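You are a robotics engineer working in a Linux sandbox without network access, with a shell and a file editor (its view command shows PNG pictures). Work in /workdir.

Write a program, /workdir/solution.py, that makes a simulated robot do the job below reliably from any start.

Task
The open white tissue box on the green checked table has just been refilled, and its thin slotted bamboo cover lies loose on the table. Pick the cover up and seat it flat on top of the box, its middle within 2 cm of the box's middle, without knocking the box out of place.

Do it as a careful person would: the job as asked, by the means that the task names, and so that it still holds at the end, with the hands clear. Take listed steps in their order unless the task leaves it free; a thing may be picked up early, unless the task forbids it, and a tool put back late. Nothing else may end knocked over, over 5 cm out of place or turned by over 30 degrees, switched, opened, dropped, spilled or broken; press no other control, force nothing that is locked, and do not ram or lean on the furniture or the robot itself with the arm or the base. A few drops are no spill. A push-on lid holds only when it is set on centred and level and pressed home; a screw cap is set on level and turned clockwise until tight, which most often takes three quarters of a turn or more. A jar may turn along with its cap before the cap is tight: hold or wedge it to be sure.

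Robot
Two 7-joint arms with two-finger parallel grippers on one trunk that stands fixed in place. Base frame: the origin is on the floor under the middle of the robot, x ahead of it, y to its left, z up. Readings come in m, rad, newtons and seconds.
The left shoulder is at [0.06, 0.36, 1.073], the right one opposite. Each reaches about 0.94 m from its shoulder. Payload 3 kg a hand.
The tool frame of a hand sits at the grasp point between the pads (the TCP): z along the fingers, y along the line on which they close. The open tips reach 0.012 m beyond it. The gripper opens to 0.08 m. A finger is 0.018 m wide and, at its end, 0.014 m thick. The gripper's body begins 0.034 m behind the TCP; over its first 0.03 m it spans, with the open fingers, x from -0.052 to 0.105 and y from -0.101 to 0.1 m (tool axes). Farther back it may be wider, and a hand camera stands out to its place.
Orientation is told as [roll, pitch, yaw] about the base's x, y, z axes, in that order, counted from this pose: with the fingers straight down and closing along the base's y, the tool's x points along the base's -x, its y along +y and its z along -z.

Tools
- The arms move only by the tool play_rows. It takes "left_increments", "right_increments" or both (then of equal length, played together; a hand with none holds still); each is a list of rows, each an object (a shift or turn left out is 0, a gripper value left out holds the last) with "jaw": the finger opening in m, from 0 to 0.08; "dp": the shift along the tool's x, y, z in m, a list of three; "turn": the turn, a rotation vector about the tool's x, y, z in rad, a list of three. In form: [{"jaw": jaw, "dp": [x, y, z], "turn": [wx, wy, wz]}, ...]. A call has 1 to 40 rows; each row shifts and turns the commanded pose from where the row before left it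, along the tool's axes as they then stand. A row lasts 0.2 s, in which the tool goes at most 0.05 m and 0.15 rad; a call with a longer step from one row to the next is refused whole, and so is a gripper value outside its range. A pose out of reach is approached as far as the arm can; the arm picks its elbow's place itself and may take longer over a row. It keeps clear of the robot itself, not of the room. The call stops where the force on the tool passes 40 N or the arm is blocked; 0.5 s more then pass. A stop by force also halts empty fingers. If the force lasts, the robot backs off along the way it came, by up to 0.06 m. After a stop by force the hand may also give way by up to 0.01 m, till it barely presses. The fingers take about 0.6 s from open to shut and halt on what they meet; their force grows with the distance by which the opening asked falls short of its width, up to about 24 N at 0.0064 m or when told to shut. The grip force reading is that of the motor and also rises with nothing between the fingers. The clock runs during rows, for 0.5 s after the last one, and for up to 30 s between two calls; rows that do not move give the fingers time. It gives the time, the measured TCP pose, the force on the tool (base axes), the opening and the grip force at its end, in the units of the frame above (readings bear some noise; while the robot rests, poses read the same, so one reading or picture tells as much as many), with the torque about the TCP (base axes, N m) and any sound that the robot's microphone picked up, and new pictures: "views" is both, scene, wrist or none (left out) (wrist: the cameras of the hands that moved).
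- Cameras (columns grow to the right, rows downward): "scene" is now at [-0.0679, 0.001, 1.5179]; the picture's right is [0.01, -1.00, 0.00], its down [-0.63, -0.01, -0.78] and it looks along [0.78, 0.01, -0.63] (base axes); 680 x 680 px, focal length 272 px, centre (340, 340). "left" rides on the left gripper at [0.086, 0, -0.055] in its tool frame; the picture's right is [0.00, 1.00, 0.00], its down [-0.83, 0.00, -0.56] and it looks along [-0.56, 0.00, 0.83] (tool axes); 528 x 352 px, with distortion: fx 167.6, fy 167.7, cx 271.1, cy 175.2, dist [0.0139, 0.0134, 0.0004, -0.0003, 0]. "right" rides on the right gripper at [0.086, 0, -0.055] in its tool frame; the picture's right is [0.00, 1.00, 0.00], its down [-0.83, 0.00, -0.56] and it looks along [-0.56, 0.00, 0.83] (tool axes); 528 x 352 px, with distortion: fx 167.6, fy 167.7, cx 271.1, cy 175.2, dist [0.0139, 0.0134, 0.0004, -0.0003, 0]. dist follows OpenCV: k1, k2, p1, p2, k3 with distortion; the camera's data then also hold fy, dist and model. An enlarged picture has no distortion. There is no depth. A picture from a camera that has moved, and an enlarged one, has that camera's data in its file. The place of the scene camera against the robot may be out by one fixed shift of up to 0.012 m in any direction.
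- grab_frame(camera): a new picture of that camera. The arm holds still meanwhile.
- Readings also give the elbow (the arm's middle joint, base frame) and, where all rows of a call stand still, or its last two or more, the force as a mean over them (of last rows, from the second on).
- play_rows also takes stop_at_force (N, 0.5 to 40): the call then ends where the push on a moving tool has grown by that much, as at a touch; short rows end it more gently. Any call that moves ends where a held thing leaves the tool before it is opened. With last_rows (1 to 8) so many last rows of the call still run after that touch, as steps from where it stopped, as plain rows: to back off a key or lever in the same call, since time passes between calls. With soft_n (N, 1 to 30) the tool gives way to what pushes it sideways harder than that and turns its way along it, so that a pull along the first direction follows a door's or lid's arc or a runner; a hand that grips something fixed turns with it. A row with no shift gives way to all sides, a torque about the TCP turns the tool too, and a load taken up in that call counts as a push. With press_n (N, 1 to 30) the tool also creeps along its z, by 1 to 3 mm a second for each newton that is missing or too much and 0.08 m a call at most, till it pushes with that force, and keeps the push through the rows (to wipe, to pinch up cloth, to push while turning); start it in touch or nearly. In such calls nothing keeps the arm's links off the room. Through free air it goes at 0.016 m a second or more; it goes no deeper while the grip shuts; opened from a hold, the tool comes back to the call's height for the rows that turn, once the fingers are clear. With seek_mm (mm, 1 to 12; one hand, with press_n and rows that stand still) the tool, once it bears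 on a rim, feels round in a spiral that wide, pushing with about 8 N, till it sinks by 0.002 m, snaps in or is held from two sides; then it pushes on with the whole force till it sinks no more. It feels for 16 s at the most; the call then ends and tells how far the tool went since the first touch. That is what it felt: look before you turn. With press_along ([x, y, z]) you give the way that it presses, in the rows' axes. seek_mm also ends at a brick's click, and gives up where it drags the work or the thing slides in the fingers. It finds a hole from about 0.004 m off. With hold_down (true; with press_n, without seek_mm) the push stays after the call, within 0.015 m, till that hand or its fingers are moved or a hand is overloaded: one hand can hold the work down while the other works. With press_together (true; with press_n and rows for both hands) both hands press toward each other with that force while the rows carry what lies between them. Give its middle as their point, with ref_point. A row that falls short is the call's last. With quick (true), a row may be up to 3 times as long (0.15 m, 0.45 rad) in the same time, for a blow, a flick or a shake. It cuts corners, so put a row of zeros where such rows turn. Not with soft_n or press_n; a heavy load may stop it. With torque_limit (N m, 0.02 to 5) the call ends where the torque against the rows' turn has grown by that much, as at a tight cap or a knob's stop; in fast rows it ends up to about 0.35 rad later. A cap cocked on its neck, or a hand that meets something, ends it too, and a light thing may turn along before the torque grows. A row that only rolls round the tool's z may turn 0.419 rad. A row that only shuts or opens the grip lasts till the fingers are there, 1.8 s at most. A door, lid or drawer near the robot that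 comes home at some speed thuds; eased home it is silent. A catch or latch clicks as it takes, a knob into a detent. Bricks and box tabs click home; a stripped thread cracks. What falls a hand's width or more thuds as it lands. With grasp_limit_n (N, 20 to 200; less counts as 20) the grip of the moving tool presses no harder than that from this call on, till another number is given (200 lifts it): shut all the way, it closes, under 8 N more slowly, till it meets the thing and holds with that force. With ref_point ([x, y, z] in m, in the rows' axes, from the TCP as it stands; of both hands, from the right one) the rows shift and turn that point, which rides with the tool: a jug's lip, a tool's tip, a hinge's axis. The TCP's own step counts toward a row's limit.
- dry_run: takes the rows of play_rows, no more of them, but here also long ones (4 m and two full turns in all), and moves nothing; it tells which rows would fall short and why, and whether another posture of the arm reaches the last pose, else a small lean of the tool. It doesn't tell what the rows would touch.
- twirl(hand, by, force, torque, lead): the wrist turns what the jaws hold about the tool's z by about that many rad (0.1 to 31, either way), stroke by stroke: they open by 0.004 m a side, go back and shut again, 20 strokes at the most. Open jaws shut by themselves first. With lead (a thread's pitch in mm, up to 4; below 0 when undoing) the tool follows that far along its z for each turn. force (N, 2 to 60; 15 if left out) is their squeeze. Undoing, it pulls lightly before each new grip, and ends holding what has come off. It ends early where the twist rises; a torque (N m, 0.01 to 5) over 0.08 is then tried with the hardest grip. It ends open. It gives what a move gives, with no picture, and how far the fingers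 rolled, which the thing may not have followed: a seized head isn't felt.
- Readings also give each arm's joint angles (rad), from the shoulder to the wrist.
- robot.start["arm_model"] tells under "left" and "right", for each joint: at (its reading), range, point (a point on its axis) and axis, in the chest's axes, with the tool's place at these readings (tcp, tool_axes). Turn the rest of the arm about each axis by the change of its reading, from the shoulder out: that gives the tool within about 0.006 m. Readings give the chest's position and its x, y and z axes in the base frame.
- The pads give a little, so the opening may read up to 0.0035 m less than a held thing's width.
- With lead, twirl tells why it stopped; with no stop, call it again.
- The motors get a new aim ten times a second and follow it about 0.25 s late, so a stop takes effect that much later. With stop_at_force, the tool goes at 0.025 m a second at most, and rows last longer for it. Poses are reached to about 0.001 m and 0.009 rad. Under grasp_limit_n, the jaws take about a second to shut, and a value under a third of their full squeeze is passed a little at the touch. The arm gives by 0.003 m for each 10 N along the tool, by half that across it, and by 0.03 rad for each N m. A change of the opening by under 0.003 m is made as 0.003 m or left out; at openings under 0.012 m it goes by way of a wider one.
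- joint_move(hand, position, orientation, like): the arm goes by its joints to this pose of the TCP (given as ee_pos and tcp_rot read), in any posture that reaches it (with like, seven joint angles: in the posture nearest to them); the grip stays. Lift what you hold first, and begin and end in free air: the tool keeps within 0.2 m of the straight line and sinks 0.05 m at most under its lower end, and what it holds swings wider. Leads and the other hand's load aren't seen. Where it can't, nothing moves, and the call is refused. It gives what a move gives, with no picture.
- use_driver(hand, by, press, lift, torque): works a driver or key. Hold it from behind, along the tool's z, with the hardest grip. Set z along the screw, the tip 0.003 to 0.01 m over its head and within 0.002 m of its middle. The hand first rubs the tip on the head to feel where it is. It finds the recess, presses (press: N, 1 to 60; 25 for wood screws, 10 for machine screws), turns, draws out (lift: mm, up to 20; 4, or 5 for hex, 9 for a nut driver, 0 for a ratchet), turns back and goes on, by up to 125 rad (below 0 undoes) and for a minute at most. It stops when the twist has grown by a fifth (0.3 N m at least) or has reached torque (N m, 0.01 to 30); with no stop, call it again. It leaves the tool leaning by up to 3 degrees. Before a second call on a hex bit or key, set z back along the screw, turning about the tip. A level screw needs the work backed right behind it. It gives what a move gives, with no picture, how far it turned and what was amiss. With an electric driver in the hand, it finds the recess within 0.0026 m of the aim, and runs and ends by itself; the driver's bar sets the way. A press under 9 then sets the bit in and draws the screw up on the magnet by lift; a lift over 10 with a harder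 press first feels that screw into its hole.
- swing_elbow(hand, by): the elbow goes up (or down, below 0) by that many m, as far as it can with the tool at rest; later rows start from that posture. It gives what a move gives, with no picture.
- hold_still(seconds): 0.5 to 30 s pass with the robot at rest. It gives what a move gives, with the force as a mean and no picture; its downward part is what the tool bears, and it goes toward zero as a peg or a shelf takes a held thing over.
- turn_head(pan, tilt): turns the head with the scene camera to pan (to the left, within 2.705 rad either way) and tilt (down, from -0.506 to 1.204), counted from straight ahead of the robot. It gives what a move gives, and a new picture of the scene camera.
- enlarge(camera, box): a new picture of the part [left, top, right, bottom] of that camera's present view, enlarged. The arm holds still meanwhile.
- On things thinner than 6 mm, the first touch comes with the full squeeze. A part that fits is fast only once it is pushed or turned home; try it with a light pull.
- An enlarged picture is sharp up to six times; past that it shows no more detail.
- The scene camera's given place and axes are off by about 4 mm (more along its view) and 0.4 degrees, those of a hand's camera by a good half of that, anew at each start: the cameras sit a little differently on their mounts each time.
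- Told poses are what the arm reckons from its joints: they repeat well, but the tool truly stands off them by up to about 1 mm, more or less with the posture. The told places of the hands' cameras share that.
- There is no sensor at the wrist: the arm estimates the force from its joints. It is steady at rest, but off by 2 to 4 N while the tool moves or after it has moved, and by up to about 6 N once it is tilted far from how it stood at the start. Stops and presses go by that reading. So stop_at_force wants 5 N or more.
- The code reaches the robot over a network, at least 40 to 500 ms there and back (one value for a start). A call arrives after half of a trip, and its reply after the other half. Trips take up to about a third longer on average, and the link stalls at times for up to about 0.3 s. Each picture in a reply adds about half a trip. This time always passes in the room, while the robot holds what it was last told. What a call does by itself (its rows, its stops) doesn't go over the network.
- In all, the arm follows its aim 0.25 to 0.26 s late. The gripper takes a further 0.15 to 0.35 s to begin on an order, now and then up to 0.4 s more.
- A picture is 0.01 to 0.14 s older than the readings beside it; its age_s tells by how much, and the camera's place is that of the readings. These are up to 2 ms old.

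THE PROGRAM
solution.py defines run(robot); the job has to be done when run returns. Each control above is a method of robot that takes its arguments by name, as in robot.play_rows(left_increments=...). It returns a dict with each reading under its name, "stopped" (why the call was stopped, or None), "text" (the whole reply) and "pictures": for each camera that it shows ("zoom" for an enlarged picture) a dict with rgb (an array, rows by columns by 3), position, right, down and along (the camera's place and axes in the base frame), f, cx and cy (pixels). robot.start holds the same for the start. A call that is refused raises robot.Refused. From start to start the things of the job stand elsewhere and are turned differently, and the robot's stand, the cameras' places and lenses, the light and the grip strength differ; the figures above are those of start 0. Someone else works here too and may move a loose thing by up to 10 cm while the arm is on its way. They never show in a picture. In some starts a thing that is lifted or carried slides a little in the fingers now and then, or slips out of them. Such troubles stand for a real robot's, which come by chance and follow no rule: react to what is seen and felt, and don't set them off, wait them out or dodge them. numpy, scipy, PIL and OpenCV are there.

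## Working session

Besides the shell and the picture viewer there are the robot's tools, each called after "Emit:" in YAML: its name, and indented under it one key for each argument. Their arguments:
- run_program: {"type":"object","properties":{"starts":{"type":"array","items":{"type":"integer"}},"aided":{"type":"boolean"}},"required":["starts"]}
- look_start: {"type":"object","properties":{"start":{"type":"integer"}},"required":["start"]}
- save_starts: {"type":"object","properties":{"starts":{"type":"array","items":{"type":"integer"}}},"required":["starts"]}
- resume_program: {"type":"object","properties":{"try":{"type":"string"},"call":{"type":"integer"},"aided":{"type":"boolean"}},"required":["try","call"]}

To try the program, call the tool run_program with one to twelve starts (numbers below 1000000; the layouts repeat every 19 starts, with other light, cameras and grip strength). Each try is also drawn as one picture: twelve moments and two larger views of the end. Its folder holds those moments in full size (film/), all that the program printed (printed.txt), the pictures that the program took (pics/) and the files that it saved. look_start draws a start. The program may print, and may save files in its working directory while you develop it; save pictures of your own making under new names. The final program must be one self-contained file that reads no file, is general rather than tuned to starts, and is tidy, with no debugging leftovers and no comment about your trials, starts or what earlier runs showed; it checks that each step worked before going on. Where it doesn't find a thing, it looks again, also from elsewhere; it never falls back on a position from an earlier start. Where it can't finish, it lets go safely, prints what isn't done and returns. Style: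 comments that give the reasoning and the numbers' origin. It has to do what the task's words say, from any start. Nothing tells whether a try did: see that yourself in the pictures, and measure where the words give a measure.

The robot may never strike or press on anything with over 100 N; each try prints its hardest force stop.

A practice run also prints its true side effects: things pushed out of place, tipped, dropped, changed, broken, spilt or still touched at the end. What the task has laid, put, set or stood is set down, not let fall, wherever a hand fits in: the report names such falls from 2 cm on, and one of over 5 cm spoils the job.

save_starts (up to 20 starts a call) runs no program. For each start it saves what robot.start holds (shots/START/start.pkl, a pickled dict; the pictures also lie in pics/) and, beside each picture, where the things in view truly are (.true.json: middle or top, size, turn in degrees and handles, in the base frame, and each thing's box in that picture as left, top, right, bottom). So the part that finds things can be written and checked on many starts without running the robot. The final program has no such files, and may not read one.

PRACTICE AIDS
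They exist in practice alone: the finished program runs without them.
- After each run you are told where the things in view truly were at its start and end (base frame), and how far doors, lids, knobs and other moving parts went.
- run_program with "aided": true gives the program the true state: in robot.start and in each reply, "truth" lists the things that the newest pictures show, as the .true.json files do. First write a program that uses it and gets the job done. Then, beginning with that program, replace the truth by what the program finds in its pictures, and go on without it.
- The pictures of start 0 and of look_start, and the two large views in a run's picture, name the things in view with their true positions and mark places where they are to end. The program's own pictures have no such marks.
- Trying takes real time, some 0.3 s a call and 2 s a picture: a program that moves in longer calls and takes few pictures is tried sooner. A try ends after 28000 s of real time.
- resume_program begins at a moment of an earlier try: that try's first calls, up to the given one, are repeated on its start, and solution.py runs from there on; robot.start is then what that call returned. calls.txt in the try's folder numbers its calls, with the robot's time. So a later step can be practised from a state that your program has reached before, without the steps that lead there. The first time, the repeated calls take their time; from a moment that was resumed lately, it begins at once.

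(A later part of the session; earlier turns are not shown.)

```bash
cd /workdir && ls -la . src my runs && cat src/a_head.py src/b_arm.py
```

```text
.:
total 64
drwxr-xr-x  8 agent agent  4096 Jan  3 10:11 .
drwxr-xr-x 22 root  root   4096 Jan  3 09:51 ..
drwxr-xr-x  2 agent agent  4096 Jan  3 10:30 my
drwxr-xr-x  2 agent agent  4096 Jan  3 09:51 pics
drwxr-xr-x 20 agent agent  4096 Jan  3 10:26 runs
drwxr-xr-x 21 agent agent  4096 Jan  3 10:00 shots
-rw-r--r--  1 agent agent 29274 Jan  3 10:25 solution.py
drwxr-xr-x  2 agent agent  4096 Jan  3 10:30 src
drwxr-xr-x  3 agent agent  4096 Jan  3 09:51 start0

my:
total 17880
drwxr-xr-x 2 agent agent    4096 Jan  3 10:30 .
drwxr-xr-x 8 agent agent    4096 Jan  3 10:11 ..
-rw-r--r-- 1 agent agent 5953087 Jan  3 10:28 a.png
-rw-r--r-- 1 agent agent   84423 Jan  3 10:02 b.png
-rw-r--r-- 1 agent agent     668 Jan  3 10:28 feat.py
-rw-r--r-- 1 agent agent    1980 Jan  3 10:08 ik.py
-rw-r--r-- 1 agent agent     818 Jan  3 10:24 inhand.py
-rw-r--r-- 1 agent agent 5819915 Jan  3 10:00 lefts.png
-rw-r--r-- 1 agent agent    1560 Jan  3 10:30 lib.py
-rw-r--r-- 1 agent agent    1264 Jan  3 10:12 plantest.py
-rw-r--r-- 1 agent agent    1432 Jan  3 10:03 reach.py
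-rw-r--r-- 1 agent agent 6403897 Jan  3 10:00 scenes.png
-rw-r--r-- 1 agent agent     934 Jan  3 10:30 t1.py
-rw-r--r-- 1 agent agent     904 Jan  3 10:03 util.py

runs:
total 80
drwxr-xr-x 20 agent agent 4096 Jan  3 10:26 .
drwxr-xr-x  8 agent agent 4096 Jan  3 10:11 ..
drwxr-xr-x  4 agent agent 4096 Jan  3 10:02 002_start0
drwxr-xr-x  4 agent agent 4096 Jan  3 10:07 003_start0
drwxr-xr-x  4 agent agent 4096 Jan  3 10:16 004_start1
drwxr-xr-x  4 agent agent 4096 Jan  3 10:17 004_start2
drwxr-xr-x  4 agent agent 4096 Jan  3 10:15 004_start4
drwxr-xr-x  4 agent agent 4096 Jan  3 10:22 005_start11
drwxr-xr-x  4 agent agent 4096 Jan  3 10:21 005_start12
drwxr-xr-x  4 agent agent 4096 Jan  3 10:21 005_start14
drwxr-xr-x  4 agent agent 4096 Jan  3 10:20 005_start16
drwxr-xr-x  4 agent agent 4096 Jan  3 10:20 005_start18
drwxr-xr-x  4 agent agent 4096 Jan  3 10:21 005_start19
drwxr-xr-x  4 agent agent 4096 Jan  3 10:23 005_start21
drwxr-xr-x  4 agent agent 4096 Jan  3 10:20 005_start3
drwxr-xr-x  4 agent agent 4096 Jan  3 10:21 005_start7
drwxr-xr-x  4 agent agent 4096 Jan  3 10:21 005_start8
drwxr-xr-x  4 agent agent 4096 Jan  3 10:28 006_start12
drwxr-xr-x  4 agent agent 4096 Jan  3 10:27 006_start18
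drwxr-xr-x  4 agent agent 4096 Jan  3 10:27 006_start3

src:
total 60
drwxr-xr-x 2 agent agent  4096 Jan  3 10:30 .
drwxr-xr-x 8 agent agent  4096 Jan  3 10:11 ..
-rw-r--r-- 1 agent agent  3011 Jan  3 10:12 a_head.py
-rw-r--r-- 1 agent agent  9627 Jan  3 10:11 b_arm.py
-rw-r--r-- 1 agent agent 12074 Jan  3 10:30 c_see.py
-rw-r--r-- 1 agent agent  6458 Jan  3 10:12 d_plan.py
-rw-r--r-- 1 agent agent  6862 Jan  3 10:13 e_job.py
-rw-r--r-- 1 agent agent  1135 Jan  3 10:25 z_exp.py
-rw-r--r-- 1 agent agent  2181 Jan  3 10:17 z_truth.py
"""Pick up the slotted bamboo cover and seat it on the open tissue box.

The cover is wider than the gripper opens, so it is taken by one of its two
long rails: one finger in the slot, the other at the outer edge. The box may
stand beyond the reach of an upright hand, so the hand leans along the slot,
which keeps both fingertips level. Where even that falls short, the cover is
set on the rim a little early and slid home with the fingertips.

Poses are 4 x 4 matrices in the base frame. The cover and the box have their
origin in the middle of their underside, x along their length and z up.
"""
import itertools

import cv2
import numpy as np
from scipy import ndimage
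from scipy.spatial.transform import Rotation

# The things, in m.
TABLE_Z = 0.75
COVER = np.array([0.200, 0.125, 0.008])
SLOT = np.array([0.100, 0.026])
BOX = np.array([0.200, 0.125, 0.125])
RAIL = (COVER[1] - SLOT[1]) / 2
RAIL_MIDDLE = (COVER[1] + SLOT[1]) / 4
END_MIDDLE = (COVER[0] + SLOT[0]) / 4

# The hand, from the robot's description.
TIP = 0.012                 # the fingertips beyond the TCP
FINGER_WIDTH = 0.018
FINGER_THICKNESS = 0.014
# This opening has the inner finger in the middle of the slot, 6 mm from either side.
RAIL_OPENING = RAIL + SLOT[1] - FINGER_THICKNESS
FINGERS_DOWN = np.diag([-1.0, 1.0, -1.0, 1.0])


class Setback(Exception):
    """A step did not work out; the job starts again from a fresh look."""


# ------------------------------------------------------------------ poses

def pose(position=(0, 0, 0), yaw=0.0, pitch=0.0, roll=0.0):
    result = np.eye(4)
    result[:3, :3] = Rotation.from_euler('xyz', [roll, pitch, yaw]).as_matrix()
    result[:3, 3] = position
    return result


def shifted(poses, offset):
    result = np.array(poses)
    result[..., :3, 3] += offset
    return result


def raised(poses, height):
    return shifted(poses, (0, 0, height))


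def placed(poses, points):
    """Points (m, 3) of a body as they lie at one pose or at each of many."""
    return points @ np.swapaxes(poses[..., :3, :3], -1, -2) + poses[..., None, :3, 3]


def wrap(angle, period=2 * np.pi):
    return (angle + period / 2) % period - period / 2


def heading(poses):
    """The turn about the vertical, read from the y axis, which leaning leaves level."""
    return np.arctan2(-poses[..., 0, 1], poses[..., 1, 1])


def slope(thing):
    return np.arccos(min(1.0, abs(thing[2, 2])))


def distance(a, b):
    return np.linalg.norm(a[:3, 3] - b[:3, 3])


def misfit(a, b):
    """How far apart two poses of the cover or of the box are: level distance and turn."""
    return np.linalg.norm((a - b)[:2, 3]), abs(wrap(heading(a) - heading(b), np.pi))


def grid(*axes):
    return np.array(list(itertools.product(*axes)), float)


def block_distance(points, block, size):
    """Distance from points to a solid block that stands at this pose."""
    local = (points - block[:3, 3]) @ block[:3, :3] - (0, 0, size[2] / 2)
    return np.linalg.norm(np.maximum(np.abs(local) - size / 2, 0), axis=-1)


# ------------------------------------------------------------------ the arm

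# The hand's outline in tool axes, from the robot's description: body and camera.
HAND_POINTS = np.vstack([grid((-0.052, 0, 0.035), np.linspace(-0.101, 0.101, 7), (-0.034, -0.1)),
                         grid((0.105,), (-0.02, 0.02), (-0.034, -0.075))])
FINGER_POINTS = np.vstack([grid((-0.009, 0.009), (-0.045, 0.045), (TIP,)),
                           grid((-0.011, 0.011), (-0.06, 0.06), (-0.02,))])
CAMERA_PLACE = np.array([0.086, 0, -0.055])
CAMERA_SLANT = np.arcsin(0.56)      # the hand's camera looks this far towards the fingers


class Arm:
    """One arm: its readings, its kinematic model and its moves."""

    def __init__(self, robot, side):
        self.robot, self.side = robot, side
        model = {key: np.array(value) for key, value in robot.start['arm_model'][side].items()}
        chest = np.eye(4)
        chest[:3, :3] = np.transpose(robot.start['chest axes'])
        chest[:3, 3] = robot.start['chest position']
        self.zero, self.limits = model['at'], model['range']
        self.points = placed(chest, model['point'])
        self.axes = model['axis'] @ chest[:3, :3].T
        self.axes /= np.linalg.norm(self.axes, axis=1, keepdims=True)
        self.tool = pose(model['tcp'])
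        self.tool[:3, :3] = model['tool_axes'].T
        self.tool = chest @ self.tool
        self.shoulder, elbow, wrist = self.points[[1, 3, 5]]
        self.length = np.linalg.norm(elbow - self.shoulder) + np.linalg.norm(wrist - elbow)
        # The wrist joint circles the tool's axis, this far behind the TCP and at this radius.
        local = (wrist - self.tool[:3, 3]) @ self.tool[:3, :3]
        self.wrist_back, self.wrist_radius = -local[2], np.hypot(*local[:2])
        self.roll_sense = -np.sign(self.axes[6] @ self.tool[:3, 2])
        self.outward = np.sign(self.shoulder[1])
        self.note(robot.start)

    def note(self, reply):
        roll, pitch, yaw = reply[self.side + '_tcp_rot']
        self.pose = pose(reply[self.side + '_ee_pos'], yaw, pitch, roll) @ FINGERS_DOWN
        self.joints = np.array(reply[self.side + '_joint angles'])
        self.opening = reply[self.side + '_width']
        return reply

    def forward(self, joints):
        """Tool poses, joint places and joint axes for rows of joint angles."""
        carried = np.tile(np.eye(4), (len(joints), 1, 1))
        points, axes = [], []
        for point, axis, angle in zip(self.points, self.axes, (joints - self.zero).T):
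            points.append(placed(carried, point[None])[:, 0])
            axes.append(carried[:, :3, :3] @ axis)
            turn = np.tile(np.eye(4), (len(joints), 1, 1))
            turn[:, :3, :3] = Rotation.from_rotvec(np.outer(angle, axis)).as_matrix()
            turn[:, :3, 3] = point - turn[:, :3, :3] @ point
            carried = carried @ turn
        return carried @ self.tool, np.stack(points, 1), np.stack(axes, 1)

    def bearing(self, points):
        offset = points - self.shoulder
        return np.arctan2(offset[..., 1], offset[..., 0])

    def wrist_roll(self, poses):
        """The last joint's angle at these poses, roughly, on the side where it has room."""
        def twist(tool):
            behind = tool[..., :3, 3] - self.wrist_back * tool[..., :3, 2]
            return self.roll_sense * (heading(tool) - self.bearing(behind))
        middle = self.limits[6].mean()
        return middle + wrap(self.zero[6] + twist(poses) - twist(self.tool) - middle)

    def swivel(self, start, goal):
        """The turn about the vertical between two poses, the way round that the wrist allows."""
        wanted = self.roll_sense * (self.wrist_roll(goal) - self.wrist_roll(start))
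        return wanted + wrap(heading(goal) - heading(start) - wanted)

    def solve(self, poses):
        """Joint angles for many poses, and whether each is reached inside the joints' ranges.

        Like the robot, this goes there by the least joint motion, so it ends
        in nearly the posture that the arm will take.
        """
        joints = np.tile(self.joints, (len(poses), 1))
        joints[:, 6] += self.wrist_roll(poses) - self.wrist_roll(self.pose)
        lever = 0.3     # m: weighs turns against shifts
        for _ in range(45):
            tool, points, axes = self.forward(joints)
            turn = Rotation.from_matrix(poses[:, :3, :3] @ tool[:, :3, :3].swapaxes(1, 2))
            error = np.hstack([(poses - tool)[:, :3, 3], lever * turn.as_rotvec()])
            size = np.linalg.norm(error, axis=1)
            error *= (0.04 / np.maximum(size, 0.04))[:, None]
            rates = np.concatenate([np.cross(axes, tool[:, None, :3, 3] - points), lever * axes], 2)
            damped = rates.swapaxes(1, 2) @ rates + 2e-4 * np.eye(6)
            joints += (rates @ np.linalg.solve(damped, error[..., None]))[..., 0]
        room = np.minimum(joints - self.limits[:, 0], self.limits[:, 1] - joints).min(1)
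        return joints, (size < 0.001) & (room > 0.12)

    def spare_reach(self, poses):
        """How much farther the arm could stretch at these poses."""
        axis = poses[..., :3, 2]
        offset = self.shoulder - poses[..., :3, 3] + self.wrist_back * axis
        along = (offset * axis).sum(-1)
        across = np.linalg.norm(offset - along[..., None] * axis, axis=-1)
        return self.length - np.hypot(along, across - self.wrist_radius)

    def within_reach(self, goal):
        """The goal, drawn towards the shoulder until it is easy to reach."""
        while self.spare_reach(goal) < 0.012:
            inward = (self.shoulder - goal[:3, 3]) * (1, 1, 0)
            goal = shifted(goal, 0.005 * inward / np.linalg.norm(inward))
        return goal

    def links(self, joints):
        """Balls that enclose the wrist and the forearm: centres (n, m, 3) and radii (m)."""
        tool, points, axes = self.forward(joints)
        wrist, elbow = points[:, 5], points[:, 3]
        back = axes[:, 4] * np.sign(((elbow - wrist) * axes[:, 4]).sum(1, keepdims=True))
        shell = -self.outward * 0.075 * axes[:, 5]      # the forearm's flat side cheek
        balls = [(tool[:, :3, 3] - depth * tool[:, :3, 2], 0.055) for depth in (0.13, 0.19, 0.25)]
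        balls += [(wrist, 0.06)] + [(wrist + way * back + shell, 0.055) for way in (0, 0.07, 0.14)]
        balls += [(wrist + way * back, 0.07) for way in (0.18, 0.25, 0.32)] + [(elbow, 0.09)]
        centres, radii = zip(*balls)
        return np.stack(centres, 1), np.array(radii)

    def path(self, goals, step):
        """Poses one row apart, through the goals, at most step (m) and 4 * step (rad) each."""
        poses, start = [], self.pose
        for goal in goals:
            swivel = self.swivel(start, goal)
            rest = Rotation.from_matrix(
                (pose(yaw=swivel) @ start)[:3, :3].T @ goal[:3, :3]).as_rotvec()
            turn = abs(swivel) + np.linalg.norm(rest)
            count = int(max(distance(start, goal) / step, turn / min(4 * step, 0.14))) + 1
            for part in np.arange(1, count + 1) / count:
                between = pose(yaw=part * swivel) @ start
                between[:3, :3] = between[:3, :3] @ Rotation.from_rotvec(part * rest).as_matrix()
                between[:3, 3] = start[:3, 3] + part * (goal - start)[:3, 3]
                poses.append(between)
            start = goal
        return poses

    def play(self, rows, **options):
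        """Play rows, 40 to a call; returns why they were stopped, or None."""
        for first in range(0, len(rows), 40):
            call = {self.side + '_increments': rows[first:first + 40]}
            stopped = self.note(self.robot.play_rows(**call, **options))['stopped']
            if stopped:
                return stopped
        return None

    def follow(self, goals, step, pause=0, **options):
        poses = [self.pose] + self.path(goals, step)
        changes = [np.linalg.inv(a) @ b for a, b in zip(poses, poses[1:])]
        rows = [{'dp': change[:3, 3].tolist(),
                 'turn': Rotation.from_matrix(change[:3, :3]).as_rotvec().tolist()}
                for change in changes]
        return self.play(rows + [{'dp': [0, 0, 0]}] * pause, **options)

    def move(self, *goals, step=0.04):
        """Go through the goals and come to rest, so that pictures and readings agree."""
        stopped = self.follow(goals, step, pause=2)
        if stopped:
            raise Setback(f'the {self.side} arm was stopped: {stopped}')
        if distance(self.pose, goals[-1]) > 0.008:
            raise Setback(f'the {self.side} arm fell short of its goal')

    def feel(self, goal, force):
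        """Go slowly towards the goal; True if something was touched on the way."""
        return self.follow([goal], 0.004, stop_at_force=force) is not None

    def set_jaws(self, opening):
        self.play([{'jaw': float(opening)}])

    def view_pose(self, target, height, aside=0.0):
        """A hand pose with the camera this high over the target, looking at it from the robot's side.

        The fingers fill the bottom of the picture, so the target is put 13
        degrees above its middle.
        """
        yaw = self.bearing(target) + aside
        for back in np.arange(0.12, 1.0, 0.02):
            lean = np.arctan2(back, height) - CAMERA_SLANT + np.radians(13)
            tool = pose(yaw=yaw, pitch=-lean) @ FINGERS_DOWN
            camera = target + (-back * np.cos(yaw), -back * np.sin(yaw), height)
            tool[:3, 3] = camera - tool[:3, :3] @ CAMERA_PLACE
            if self.spare_reach(tool) > 0.02:
                break
        return tool
```

```bash
cd /workdir && cat src/c_see.py src/d_plan.py
```

```text
# ------------------------------------------------------------------ seeing

def unit(vectors):
    return vectors / (np.linalg.norm(vectors, axis=-1, keepdims=True) + 1e-12)


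def hand_blocks(arm):
    """Blocks (pose, low corner, high corner) that enclose the hand's body and fingers."""
    half = arm.opening / 2
    blocks = [((-0.052, -0.105, -0.3), (0.036, 0.105, -0.031))]
    for side in (-1, 1):
        for thickness, back, front in ((0.017, -0.012, TIP + 0.002), (0.030, -0.04, -0.008)):
            inner, outer = sorted((side * (half - 0.002), side * (half + thickness)))
            blocks.append(((-0.012, inner, back), (0.012, outer, front)))
    return [(arm.pose, np.array(low), np.array(high)) for low, high in blocks]


def solid(thing, size, margin=0.0):
    """The cover or the box as such a block."""
    return thing, size * (-0.5, -0.5, 0) - margin, size * (0.5, 0.5, 1) + margin


class View:
    """A picture with its camera, and the colour measures that tell the things apart."""

    def __init__(self, picture, camera, hidden_by=()):
        self.camera, self.position = camera, np.array(picture['position'], float)
        self.axes = np.array([picture['right'], picture['down'], picture['along']], float)
        self.focal = np.array([picture['f'], picture.get('fy') or picture['f']])
        # OpenCV counts from the first pixel's middle, the camera's data from its corner.
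        self.centre = np.array([picture['cx'], picture['cy']]) - 0.5
        rgb = np.asarray(picture['rgb'], np.float32)
        if picture.get('dist') is not None:
            matrix = np.eye(3)
            matrix[:2] = np.column_stack([np.diag(self.focal), self.centre])
            rgb = cv2.undistort(rgb, matrix, np.array(picture['dist'], float))
        self.size = np.array(rgb.shape[1::-1])
        rgb = cv2.GaussianBlur(rgb, (0, 0), 0.7)
        # Only differences of these measures are used, in which the light's
        # strength and cast drop out. The 25 keeps the grain of dark parts down.
        red, green, blue = cv2.split(np.log(rgb + 25))
        self.measures = {'orange': red - 0.4 * green - 0.6 * blue,
                         'white': rgb[..., 2] / np.percentile(rgb[..., 2], 98),
                         'green': 2 * green - red - blue - 2 * np.abs(red - green)}
        self.blind = self.outline_of(hidden_by)

    def project(self, points):
        """Pixels and depths of points; those behind the camera land outside the picture."""
        local = (points - self.position) @ self.axes.T
        depth = local[..., 2]
        return self.centre + self.focal * local[..., :2] / np.maximum(depth, 1e-6)[..., None], depth

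    def read(self, image, pixels, outside=np.nan):
        rows_columns = [pixels[..., 1], pixels[..., 0]]
        return ndimage.map_coordinates(image, rows_columns, np.float32, order=1, cval=outside)

    def pixels_per_metre(self, point):
        return self.focal[0] / np.linalg.norm(point - self.position)

    def meets(self, rays, block):
        """Where rays from the camera enter a block, in their own lengths; inf for a miss."""
        frame, low, high = block
        origin, rays = (self.position - frame[:3, 3]) @ frame[:3, :3], rays @ frame[:3, :3] + 1e-12
        first, second = (low - origin) / rays, (high - origin) / rays
        enter, leave = np.minimum(first, second).max(-1), np.maximum(first, second).min(-1)
        return np.where((enter < leave) & (leave > 0), enter, np.inf)

    def outline_of(self, blocks):
        """The mask of the pixels that show these blocks."""
        pixels = np.stack(np.meshgrid(*(np.arange(0, size, 4) + 1.5 for size in self.size)), -1)
        rays = ((pixels - self.centre) / self.focal) @ self.axes[:2] + self.axes[2]
        mask = np.zeros(rays.shape[:2], bool)
        for block in blocks:
            mask |= np.isfinite(self.meets(rays, block))
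        return np.kron(mask, np.ones((4, 4), bool))[:self.size[1], :self.size[0]]


class Shape:
    """A thing's rounded edges, as points with their direction and their two faces' normals."""

    def __init__(self, size, radii, slot, measure, contrast):
        self.size, self.measure, self.contrast = size, measure, contrast
        upright, top, bottom = radii
        edges = []
        x, y, z = np.eye(3)
        for across, along, i in ((x, y, 0), (y, x, 1)):
            for side, (up, radius) in itertools.product((-1, 1), ((1, top), (-1, bottom))):
                level = (size[2] / 2 + up * (size[2] / 2 - radius)) * z
                edges.append((level + side * (size[i] / 2 - radius) * across, along,
                              size[1 - i] - 2 * upright, side * across, up * z, radius))
                if slot is not None:
                    edges.append((level + side * (slot[i] / 2 + radius) * across, along,
                                  slot[1 - i] - 0.006, -side * across, up * z, radius))
        if slot is None:
            for a, b in grid((-1, 1), (-1, 1)):
                middle = size / 2 * (a, b, 1) - upright * np.array([a, b, 0])
                edges.append((middle, z, size[2] - top - bottom, a * x, b * y, upright))
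        self.edges = edges

    def points(self, spacing):
        rows = [(middle + part * length * along, along, one, other, [radius] * 3)
                for middle, along, length, one, other, radius in self.edges
                for count in [int(length / spacing) + 1]
                for part in (np.arange(count) + 0.5) / count - 0.5]
        return np.array(rows).swapaxes(0, 1)

    def outline(self, poses, view, spacing):
        """The edge points at these poses, the way out of the outline there, and which lie on it."""
        middle, along, one, other, radius = self.points(spacing)
        turn = poses[..., :3, :3]
        sight = (view.position - poses[..., None, :3, 3]) @ turn - middle
        on_outline = (sight * one).sum(-1) * (sight * other).sum(-1) < 0
        out = unit(np.cross(along, sight))
        out *= np.sign((out * (one + other)).sum(-1, keepdims=True))
        return placed(poses, middle + radius * out), out @ turn.swapaxes(-1, -2), on_outline


# Edge radii as the pictures show them; a contrast is about the least by which
# the measure drops at the thing's outline, in a hazy picture.
COVER_SHAPE = Shape(COVER, (0.002, 0.002, 0.002), SLOT, 'orange', 0.3)
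BOX_SHAPE = Shape(BOX, (0.012, 0.002, 0.005), None, 'white', 0.35)


def nudged(poses, steps, middle):
    """Poses after steps (shift, turn) in the base's axes, turned about this point of the thing."""
    result = np.array(np.broadcast_to(poses, np.broadcast_shapes(poses.shape[:-2], steps.shape[:-1]) + (4, 4)))
    turn = Rotation.from_rotvec(steps[..., 3:].reshape(-1, 3)).as_matrix().reshape(steps.shape[:-1] + (3, 3))
    pivot = result[..., :3, :3] @ middle + result[..., :3, 3]
    result[..., :3, :3] = turn @ result[..., :3, :3]
    result[..., :3, 3] = pivot + steps[..., :3] - result[..., :3, :3] @ middle
    return result


# Which of a step's six numbers may change.
FLAT = np.array([1, 1, 0, 0, 0, 1.0])
FREE = np.ones(6)


def rate(shape, poses, views, slack):
    """How well each pose explains the pictures, 0 to 1: the contrast across its outline.

    It is read this far (m) inside and outside of the outline, which forgives as much error.
    """
    total = np.zeros(len(poses))
    for view in views:
        blur = 0.4 * slack * view.pixels_per_metre(np.median(poses[:, :3, 3], 0))
        image = np.where(view.blind, np.nan, cv2.GaussianBlur(view.measures[shape.measure], (0, 0), blur))
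        for part in np.array_split(np.arange(len(poses)), len(poses) // 2000 + 1):
            points, out, on_outline = shape.outline(poses[part], view, 3 * slack + 0.005)
            points, out = points[on_outline], out[on_outline]
            inside, outside = (view.read(image, view.project(points + way * out)[0]) for way in (-slack, slack))
            drop = np.zeros(on_outline.shape)
            drop[on_outline] = np.nan_to_num(np.tanh((inside - outside) / shape.contrast))
            total[part] += drop.sum(1) / on_outline.sum(1)
    return total / len(views)


def search(shape, guesses, views, freedom):
    """The best pose near any of the guesses: the fittest are varied by ever smaller steps."""
    chance = np.random.default_rng(0)
    poses = guesses
    for slack in (0.012, 0.010, 0.008, 0.006, 0.005, 0.004, 0.003, 0.003):
        order = np.argsort(-rate(shape, poses, views, slack))
        kept = poses[order[:int(5000 * slack)]]
        steps = chance.normal(size=(25, len(kept), 6)) * freedom * slack * np.repeat((0.5, 6), 3)
        steps[0] = 0
        poses = nudged(kept, steps, shape.size * (0, 0, 0.5)).reshape(-1, 4, 4)
    return kept[0]


def refine(shape, thing, views, freedom, reach=0.004, behind=None):
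    """Fit the outline to the edges within reach (m) of it.

    Returns the pose and the share of the visible outline that lies on an edge.
    Parts behind the given block are left out.
    """
    middle = shape.size * (0, 0, 0.5)
    lever = np.repeat((1, 0.1), 3)      # m: weighs turns against shifts
    for window in np.geomspace(reach, 0.002, 8):
        rates, gaps, weights, hits = [], [], [], []
        for view in views:
            points, out, shown = shape.outline(thing, view, 0.003)
            if behind is not None:
                shown &= view.meets(points - window * out - view.position, behind) > 0.98
            points, out = points[shown], out[shown]
            pixel = np.maximum(view.project(points)[1], 0.01) / view.focal[0]
            # The drop is read over three pixels or a millimetre, whichever is more.
            step = np.maximum(pixel, 0.0003)[:, None]
            ways = np.maximum(window, 2.5 * step) * np.linspace(-1, 1, 33)
            image = np.where(view.blind, np.nan, view.measures[shape.measure])
            inside, outside = (view.read(image, view.project(points[:, None] + way[..., None] * out[:, None])[0])
                               for way in (ways - 1.5 * step, ways + 1.5 * step))
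            drop = (inside - outside) / shape.contrast
            seen = np.isfinite(drop[:, 12:21]).all(1)
            drop = np.nan_to_num(drop)
            best = np.argmax(drop * (1 - 0.4 * np.linspace(-1, 1, 33) ** 2), axis=1)[:, None]
            peak = np.take_along_axis(drop, best, 1)
            crest = np.maximum(drop - 0.7 * peak, 0) * (np.abs(ways - np.take_along_axis(ways, best, 1)) < 2 * step)
            gap = (crest * ways).sum(1) / (crest.sum(1) + 1e-9)
            strength = np.clip(2 * peak[:, 0] - 0.4, 0, 1)
            arm = points - placed(thing, middle[None])
            rates.append((np.hstack([out, np.cross(arm, out)]) / lever * freedom)[seen])
            gaps.append(gap[seen])
            weights.append((strength / (0.0005 + pixel) ** 2)[seen])
            hits.append(((strength > 0.3) & (np.abs(gap) < 0.001 + pixel))[seen])
        rates, gaps, weights, hits = map(np.concatenate, (rates, gaps, weights, hits))
        if np.count_nonzero(weights) < 20:
            return thing, 0.0
        step = np.zeros(6)
        for _ in range(5):
            trust = weights / (1 + ((gaps - rates @ step) / (0.3 * window)) ** 2)
            normal = (rates.T * trust) @ rates + 1e-4 * trust.sum() * np.eye(6)
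            step = np.linalg.solve(normal, (rates.T * trust) @ gaps)
        thing = nudged(thing, step / lever, middle)
    return thing, hits.mean()


def level_poses(xs, ys, z, yaws):
    places = grid(xs, ys, (z,))
    return np.concatenate([shifted(np.tile(pose(yaw=yaw), (len(places), 1, 1)), places) for yaw in yaws])


def anywhere(z):
    """Level poses all over the space that the arms reach, 15 mm and 15 degrees apart."""
    return level_poses(np.arange(0.35, 1.15, 0.015), np.arange(-0.5, 0.7, 0.015), z, np.radians(np.arange(0, 180, 15)))


def around(thing):
    """Poses near this one, for what the scene camera's place may be out by."""
    shifts = np.arange(-3, 4) * 0.008
    return nudged(thing, grid(shifts, shifts, (0,), (0,), (0,), (-0.1, 0, 0.1)), np.zeros(3))


# ------------------------------------------------------------------ planning

HALF_TURNS = (pose(), pose(yaw=np.pi))      # the cover and the box look the same both ways round
HOVER = 0.03            # the cover is brought this high over the rim before it is lowered
LEAST_ROOM = 0.008      # between the arm and anything else
LEAST_SPARE = 0.010     # of the arm's length: a fully stretched arm is not exact
# Where the cover may be set down in the box's frame, nearest first. At the
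# last of these its middle is still over 25 mm inside the rim.
SHORTFALLS = np.array(sorted(
    [(x, 0, 0) for x in np.arange(-14, 15) * 0.005] + [(0, y, 0) for y in np.arange(-7, 8) * 0.005 if y],
    key=np.linalg.norm))


def grip_pose(x, y, yaw, lean):
    """The tool's pose in the cover's frame, the fingertips' lowest edge level with its underside."""
    tool = pose(yaw=yaw, pitch=-lean) @ FINGERS_DOWN
    return shifted(tool, (x, y, FINGER_WIDTH / 2 * abs(np.sin(lean))) - TIP * tool[:3, 2])


def grip_choices():
    """All grips and what each costs.

    An upright hand at the middle of a rail holds best. A grip on a short end
    is farther from the cover's weight and has less play in the slot, but lets
    the hand lean the other way. The hand can lean farther with its camera on
    top (below 0). 0.03 m off the middle, a finger is still 7 mm from the slot's end.
    """
    grips, costs = [], []
    for side, lean in grid((-1, 1), np.radians(np.arange(-30, 21, 5))):
        lean_cost = (lean / np.radians(20)) ** 2
        for along in np.arange(-3, 4) * 0.01:
            grips.append(grip_pose(along, side * RAIL_MIDDLE, 0, lean))
            costs.append(lean_cost + (along / 0.03) ** 2)
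        grips.append(grip_pose(side * END_MIDDLE, COVER[2] / 2 * np.tan(lean), np.pi / 2, lean))
        costs.append(lean_cost + 2.5)
    return np.array(grips), np.array(costs)


class Planner:
    """Chooses grips and strokes that the arm reaches with room to spare."""

    def __init__(self, arm, box, clutter):
        self.arm, self.box, self.clutter = arm, box, clutter

    def room(self, poses):
        """For many tool poses, the arm's least distance from the things; -1 where out of reach."""
        joints, reached = self.arm.solve(poses)
        centres, radii = self.arm.links(joints)
        hand = placed(poses, HAND_POINTS)
        points = np.concatenate([centres, hand], 1)
        radii = np.concatenate([radii, np.zeros(len(HAND_POINTS))])
        away = np.minimum(block_distance(points, self.box, BOX), self.clutter.distance(points))
        room = (away - radii).min(1)
        over_table = (points[..., 2] - radii).min(1) - self.box[2, 3]
        # The table's height is known better than the outline of things on it.
        room = np.where(over_table > LEAST_ROOM, room, over_table)
        return np.where(reached & (self.arm.spare_reach(poses) > LEAST_SPARE), room, -1)

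    def set_downs(self, grips):
        """For each grip, the best pose of the cover on the rim, the hand's turn being free.

        Returns these poses and their costs, for the cover turned either way.
        """
        results = []
        for half_turn in HALF_TURNS:
            seats = raised(self.box, BOX[2]) @ shifted(np.tile(half_turn, (len(SHORTFALLS), 1, 1)), SHORTFALLS)
            tools = seats @ grips[:, None]
            spare = np.minimum(self.arm.spare_reach(tools), self.arm.spare_reach(raised(tools, HOVER)))
            nearest = np.argmax(spare > LEAST_SPARE, axis=1)
            spare = spare[np.arange(len(grips)), nearest]
            short = np.linalg.norm(SHORTFALLS[nearest], axis=1)
            cost = 4 * (short > 0.006) + short / 0.01 + np.maximum(0, 1 - spare / 0.03) ** 2
            usable = (spare > LEAST_SPARE) & (self.room(seats[nearest] @ grips) > LEAST_ROOM / 2)
            results.append((seats[nearest], np.where(usable, cost, np.inf)))
        return results

    def transfer(self, cover):
        """The cheapest way to take the cover to the box: cost, cover's pose, grip and seat."""
        grips, grip_cost = grip_choices()
        set_downs = self.set_downs(grips)
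        best = (np.inf, None, None, None)
        for half_turn in HALF_TURNS:
            picks = cover @ half_turn @ grips
            room = self.room(picks)
            if cover[2, 3] < self.box[2, 3] + BOX[2] / 2:
                fingers = placed(picks, FINGER_POINTS)
                room = np.minimum(room, 2 * block_distance(fingers, self.box, BOX).min(1))
            pick_cost = np.where(room > LEAST_ROOM, 8 * np.maximum(0, 1 - room / 0.04) ** 2, np.inf)
            pick_cost += 0.1 * np.abs(self.arm.swivel(self.arm.pose, picks))
            for seats, seat_cost in set_downs:
                cost = grip_cost + pick_cost + seat_cost + 0.3 * np.abs(self.arm.swivel(picks, seats @ grips))
                index = np.argmin(cost)
                if cost[index] < best[0]:
                    best = (cost[index], cover @ half_turn, grips[index], seats[index])
        return best

    def seat(self, grip):
        """The best pose on the rim for a cover that is already held so, or None."""
        options = [(cost[0] + 0.3 * abs(self.arm.swivel(self.arm.pose, seats[0] @ grip)), seats[0])
                   for seats, cost in self.set_downs(grip[None])]
        cost, seat = min(options, key=lambda option: option[0])
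        return seat if np.isfinite(cost) else None

    def stroke(self, cover):
        """Start and end of a fingertip push that slides the cover home along one of the box's axes."""
        offset = (cover - self.box)[:3, 3] @ self.box[:3, :3]
        axis = np.argmax(np.abs(offset[:2]))
        forward = -np.sign(offset[axis]) * self.box[:3, axis]
        yaw = np.arctan2(forward[1], forward[0])
        # The fingertips' front edge meets the cover 3.5 mm over the rim and
        # stops 1 mm short of the box's wall.
        goal = raised(self.box, BOX[2] + 0.0035)[:3, 3] - (BOX[axis] / 2 + 0.001) * forward
        goal += offset[1 - axis] * self.box[:3, 1 - axis]
        for lean in np.radians(np.arange(10, 51, 5)):
            end = pose(yaw=yaw, pitch=-lean) @ FINGERS_DOWN
            end[:3, 3] = goal - end[:3, :3] @ (-FINGER_WIDTH / 2, 0, TIP)
            start = shifted(end, -(abs(offset[axis]) + 0.012) * forward)
            if self.arm.spare_reach(end) > 0.015 and self.room(np.array([start, end])).min() > LEAST_ROOM:
                return start, end
        return None
```

```bash
cd /workdir && cat src/e_job.py src/z_truth.py my/lib.py my/t1.py
```

```text
# ------------------------------------------------------------------ the job

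TRAVEL_Z = TABLE_Z + 0.26       # an empty hand passes over everything on the table
SEATED = (0.008, np.radians(4))     # well inside the 2 cm asked, yet more than the cameras err


class Job:
    def __init__(self, robot):
        self.robot = robot
        self.arms = [Arm(robot, 'left'), Arm(robot, 'right')]
        self.eyes = Eyes(robot)
        self.cover = self.box = self.clutter = None

    def rise(self):
        """Lift the hand out from among the things."""
        arm = self.arm
        if arm.pose[2, 3] < TRAVEL_Z - 0.02:
            arm.move(arm.within_reach(raised(arm.pose, 0.03)),
                     arm.within_reach(raised(arm.pose, TRAVEL_Z - arm.pose[2, 3])))

    def park(self, arm):
        """High in front of its own shoulder, an arm hides nothing from the scene camera."""
        goal = pose(arm.shoulder + (0.38, 0.04 * arm.outward, 0.06)) @ FINGERS_DOWN
        if distance(arm.pose, goal) > 0.01:
            arm.move(goal)

    def use(self, arm):
        if arm is not self.arm:
            self.rise()
            self.park(self.arm)
            self.arm = arm

    def come_down_to(self, goal):
        """Travel high, then straight down to the goal."""
        self.rise()
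        self.arm.move(self.arm.within_reach(raised(goal, max(0.02, TRAVEL_Z - goal[2, 3]))), goal)

    def survey(self):
        self.rise()
        for arm in self.arms:
            self.park(arm)
        arm, eyes = self.arm, self.eyes
        scene = eyes.grab('scene')
        box, cover = eyes.find_box([scene]), eyes.find_cover([scene])
        zoom = eyes.enlarge(scene, np.vstack([placed(box, grid((-.15,.15),(-.11,.11),(0,.14))), placed(cover, grid((-.15,.15),(-.11,.11),(0,)))]))
        arm.move(arm.view_pose(box[:3, 3] + (0, 0, BOX[2] / 2), 0.33))
        near_box = eyes.grab(arm.side)
        eyes.enlarge(near_box, placed(box, grid((-.13,.13),(-.09,.09),(0,.14))))
        self.box = eyes.find_box([near_box])
        if cover[2, 3] < TABLE_Z + 0.1:
            arm.move(arm.view_pose(cover[:3, 3], 0.40))
        near_cover = eyes.grab(arm.side)
        self.cover = eyes.find_cover([near_cover])
        self.clutter = eyes.clutter()

    def on_rim(self):
        return abs(self.cover[2, 3] - self.box[2, 3] - BOX[2]) < 0.006 and slope(self.cover) < np.radians(3)

    def seated(self):
        return self.on_rim() and np.all(np.less(misfit(self.cover, self.box), SEATED))

    def pick(self, cover, grip):
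        arm, eyes = self.arm, self.eyes
        arm.set_jaws(RAIL_OPENING)
        self.come_down_to(arm.within_reach(raised(cover @ grip, 0.10)))
        for height in (0.03, 0.018):
            seen = eyes.track_cover(eyes.grab(arm.side), cover)
            if seen is None or distance(seen, cover) > 0.012:
                raise Setback('the cover is no longer where it was')
            cover = seen
            arm.move(raised(cover @ grip, height), step=0.02)
        goal = cover @ grip
        touched = arm.feel(raised(goal, -0.004), 6)
        print('touch', touched, (arm.pose - goal)[:3, 3].round(4))
        if arm.pose[2, 3] > goal[2, 3] + 0.004:
            raise Setback('a finger missed the slot')
        arm.move(raised(goal, 0.001))
        arm.set_jaws(0)
        print('opening', arm.opening)
        if abs(arm.opening - RAIL) > 0.005:
            arm.set_jaws(RAIL_OPENING)
            raise Setback('the fingers did not close on the cover')
        eyes.grab(arm.side)
        return np.linalg.inv(cover) @ arm.pose

    def check_grip(self, grip):
        arm = self.arm
        if abs(arm.opening - RAIL) > 0.005:
            raise Setback('the cover slipped out of the fingers')
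        seen = self.eyes.track_cover(self.eyes.grab(arm.side), arm.pose @ np.linalg.inv(grip), held=True)
        return np.linalg.inv(seen) @ arm.pose

    def place(self, grip, seat):
        arm, eyes = self.arm, self.eyes
        arm.move(raised(arm.pose, 0.02), step=0.01)
        grip = self.check_grip(grip)
        over = raised(seat @ grip, HOVER)
        height = over[2, 3] + 0.055
        arm.move(arm.within_reach(raised(arm.pose, height - arm.pose[2, 3])), step=0.025)
        eyes.grab('scene')
        arm.move(arm.within_reach(raised(over, 0.055)), over, step=0.025)
        scene = eyes.grab('scene')
        eyes.enlarge(scene, placed(self.box, grid((-.2,.2),(-.16,.16),(0,.16))))
        box = eyes.find_box([scene])
        if misfit(box, self.box)[0] > 0.004:
            print('BOX MOVED')
            self.box = box
            seat = Planner(arm, box, self.clutter).seat(grip)
        grip = self.check_grip(grip)
        goal = seat @ grip
        arm.move(raised(goal, 0.012), step=0.02)
        touched = arm.feel(raised(goal, -0.006), 5)
        print('set down', touched, (arm.pose - goal)[:3, 3].round(4))
        eyes.grab(arm.side)
        arm.set_jaws(RAIL_OPENING - 0.002)
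        arm.move(raised(arm.pose, HOVER), step=0.01)
        eyes.grab(arm.side)

    def slide(self, start, end):
        arm = self.arm
        arm.set_jaws(0.06)
        self.come_down_to(raised(start, 0.03))
        self.eyes.grab(arm.side)
        arm.move(start, step=0.01)
        self.eyes.grab(arm.side)
        touched = arm.feel(end, 8)
        print('slide', touched, (arm.pose - end)[:3, 3].round(4))
        self.eyes.grab(arm.side)
        arm.move(shifted(arm.pose, 0.015 * (start - end)[:3, 3] / distance(start, end)), step=0.01)

    def advance(self):
        planners = [Planner(arm, self.box, self.clutter) for arm in self.arms]
        if self.on_rim():
            for planner in planners:
                stroke = planner.stroke(self.cover)
                if stroke:
                    self.use(planner.arm)
                    return self.slide(*stroke)
        plans = [(*planner.transfer(self.cover), planner.arm) for planner in planners]
        cost, cover, grip, seat, arm = min(plans, key=lambda plan: plan[0])
        if cover is None:
            raise Setback('no grip reaches both the cover and the box')
        tip = grip[:3, 3] + TIP * grip[:3, 2]
        print('PLAN', arm.side, round(cost, 1), 'tip', tip[:2].round(3), 'lean', round(np.degrees(np.arcsin(-grip[2, 0]))), 'off', ((seat - self.box)[:3, 3] @ self.box[:3, :3])[:2].round(3))
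        self.use(arm)
        self.place(self.pick(cover, grip), seat)

    def run(self):
        for _ in range(4):
            try:
                self.survey()
                if self.seated():
                    print('The cover is seated on the box.')
                    break
                self.advance()
            except Setback as trouble:
                print('Starting again:', trouble)
                self.arm.set_jaws(RAIL_OPENING)
        self.rise()


def run(robot):
    Job(robot).run()

import pickle
_log=open('log.txt','w')
_print=print
def print(*a):
    _print(*a,file=_log,flush=True)
    if str(a[0]).startswith(('Starting','STOP','BOX','The ','PLAN')): _print(*a)
def _P(o): return pose([*o['centre'][:2],o['centre'][2]-o['size'][2]/2],np.radians(o['yaw']))
class Eyes:
    def __init__(s,robot): s.robot=robot; s.t={}; s.n=0
    def rec(s,r,key,cam):
        for o in r['truth']: s.t[o['name']]=o
        p=r['pictures'][key]; p['camera']=cam; s.n+=1
        import inspect
        who=[f.function for f in inspect.stack()][2]
        pickle.dump(dict(pic=p,truth=r['truth'],who=who,kind=key,read={k:v for k,v in s.robot.last.items() if k not in('pictures','text','truth')}),open(f'v{s.n:02d}.pkl','wb'))
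        print('  ',s.n,who,cam,key,[(o['name'][-5:],o['centre'],o['yaw'],o['tilt']) for o in r['truth'] if 'tissue' in o['name']])
        return p
    def grab(s,cam): return s.rec(s.robot.grab_frame(camera=cam),cam,cam)
    def enlarge(s,pic,pts):
        d=pts-pic['position']; z=d@pic['along']; uv=np.stack([pic['cx']+pic['f']*(d@pic['right'])/z,pic['cy']+pic['f']*(d@pic['down'])/z],1)
        h,w=pic['rgb'].shape[:2]; b=np.clip([*uv.min(0),*uv.max(0)],0,[w,h,w,h])
        return s.rec(s.robot.enlarge(camera=pic['camera'],box=[int(x) for x in b]),'zoom',pic['camera'])
    def find_box(s,v): return _P(s.t['tissue box'])
    def find_cover(s,v): return _P(s.t['bamboo tissue box cover'])
    def track_cover(s,v,g,held=False):
        c=s.find_cover(v)
        return c if abs(wrap(heading(c)-heading(g)))<np.pi/2 else c@HALF_TURNS[1]
    def clutter(s):
        o=s.t['leather handbag']
        class B:
            def distance(b,pts): return block_distance(pts,_P(o),np.array(o['size'])-[0.06,0.06,0.03])-0.03
        return B()
class Spy:
    def __init__(s,r): s._r=r; s.start=r.start; s.Refused=r.Refused; s.last=r.start
    def __getattr__(s,n):
        f=getattr(s._r,n)
        def g(**k):
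            r=f(**k)
            if 'left_ee_pos' in r: s.last=r
            if r['stopped'] and 'as much as was asked' not in r['stopped']: print('STOPPED',r['stopped'])
            return r
        return g
def run(robot): Job(Spy(robot)).run()
import glob,pickle,sys,time,types
exec(''.join(open(f'src/{n}.py').read() for n in ['a_head','b_arm','c_see']))
np.set_printoptions(precision=1,suppress=True,linewidth=200,sign=' ')
def P(o): return pose([*o['centre'][:2],o['foot_top_z'][0] if o['foot_top_z'][1]-o['foot_top_z'][0]<o['size'][2]+0.0012 else o['centre'][2]-o['size'][2]/2],np.radians(o['yaw']))
def fakearm(r,s):
    a=r[s+'_tcp_rot']; return types.SimpleNamespace(pose=pose(r[s+'_ee_pos'],a[2],a[1],a[0])@FINGERS_DOWN,opening=r[s+'_width'])
def load(f):
    v=pickle.load(open(f,'rb')); cam=v['pic']['camera']
    v['view']=View(v['pic'],cam,[b for s in('left','right') for b in hand_blocks(fakearm(v['read'],s))])
    t={o['name']:o for o in v['truth']}; v['t']=t; v['cam']=cam
    v['cover']=P(t['bamboo tissue box cover']) if 'bamboo tissue box cover' in t else None
    v['box']=P(t['tissue box']) if 'tissue box' in t else None
    return v
def err(a,b): return np.array([*((a-b)[:3,3]*1000),np.degrees(wrap(heading(a)-heading(b),np.pi)),np.degrees(slope(a))])
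def draw(v,items,scale=1):
    im=np.ascontiguousarray(v['pic']['rgb'][...,::-1]).copy(); V=v['view']
    im[V.blind]=im[V.blind]//2+np.array([90,0,0],np.uint8)
    im=cv2.resize(im,None,fx=scale,fy=scale,interpolation=cv2.INTER_CUBIC)
    for sh,T,col in items:
        p,o,s=sh.outline(T,V,0.006); uv,d=V.project(p[s])
        for q in uv[d>0.005]:
            if np.abs(q).max()<3000: cv2.circle(im,tuple(np.round((q+0.5)*scale-0.5).astype(int).tolist()),1,col,-1)
    return im
RUNS=sorted(glob.glob('runs/00[45]_start*/'))
exec(open('my/lib.py').read())
for d in RUNS:
    v=[load(d+f'v{n:02d}.pkl') for n in range(1,8)]
    t0=time.time()
    b=search(BOX_SHAPE,anywhere(0.75),[v[0]['view']],FLAT); b,sb=refine(BOX_SHAPE,b,[v[0]['view']],FLAT)
    c=search(COVER_SHAPE,anywhere(0.75),[v[0]['view']],FLAT); c,sc=refine(COVER_SHAPE,c,[v[0]['view']],FLAT,behind=solid(b,BOX))
    print(d[5:-1],'scene box',err(b,v[0]['box'])[[0,1,3]],'%.2f'%sb,'cover',err(c,v[0]['cover'])[[0,1,3]],'%.2f'%sc,'%.1fs'%(time.time()-t0))
    s='    box'
    for k in(1,2,3):
        bb=search(BOX_SHAPE,around(b),[v[k]['view']],FLAT); bb,q=refine(BOX_SHAPE,bb,[v[k]['view']],FLAT); s+=f" {err(bb,v[k]['box'])[[0,1,3]]} {q:.2f}"
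    s+='\n    cover'
    for k in(1,4,5,6):
        if distance(v[k]['cover'],v[0]['cover'])>0.01: continue
        cc,q=refine(COVER_SHAPE,c,[v[k]['view']],FLAT,0.02,behind=solid(bb,BOX)); s+=f" {err(cc,v[k]['cover'])[[0,1,3]]} {q:.2f}"
    print(s)
```

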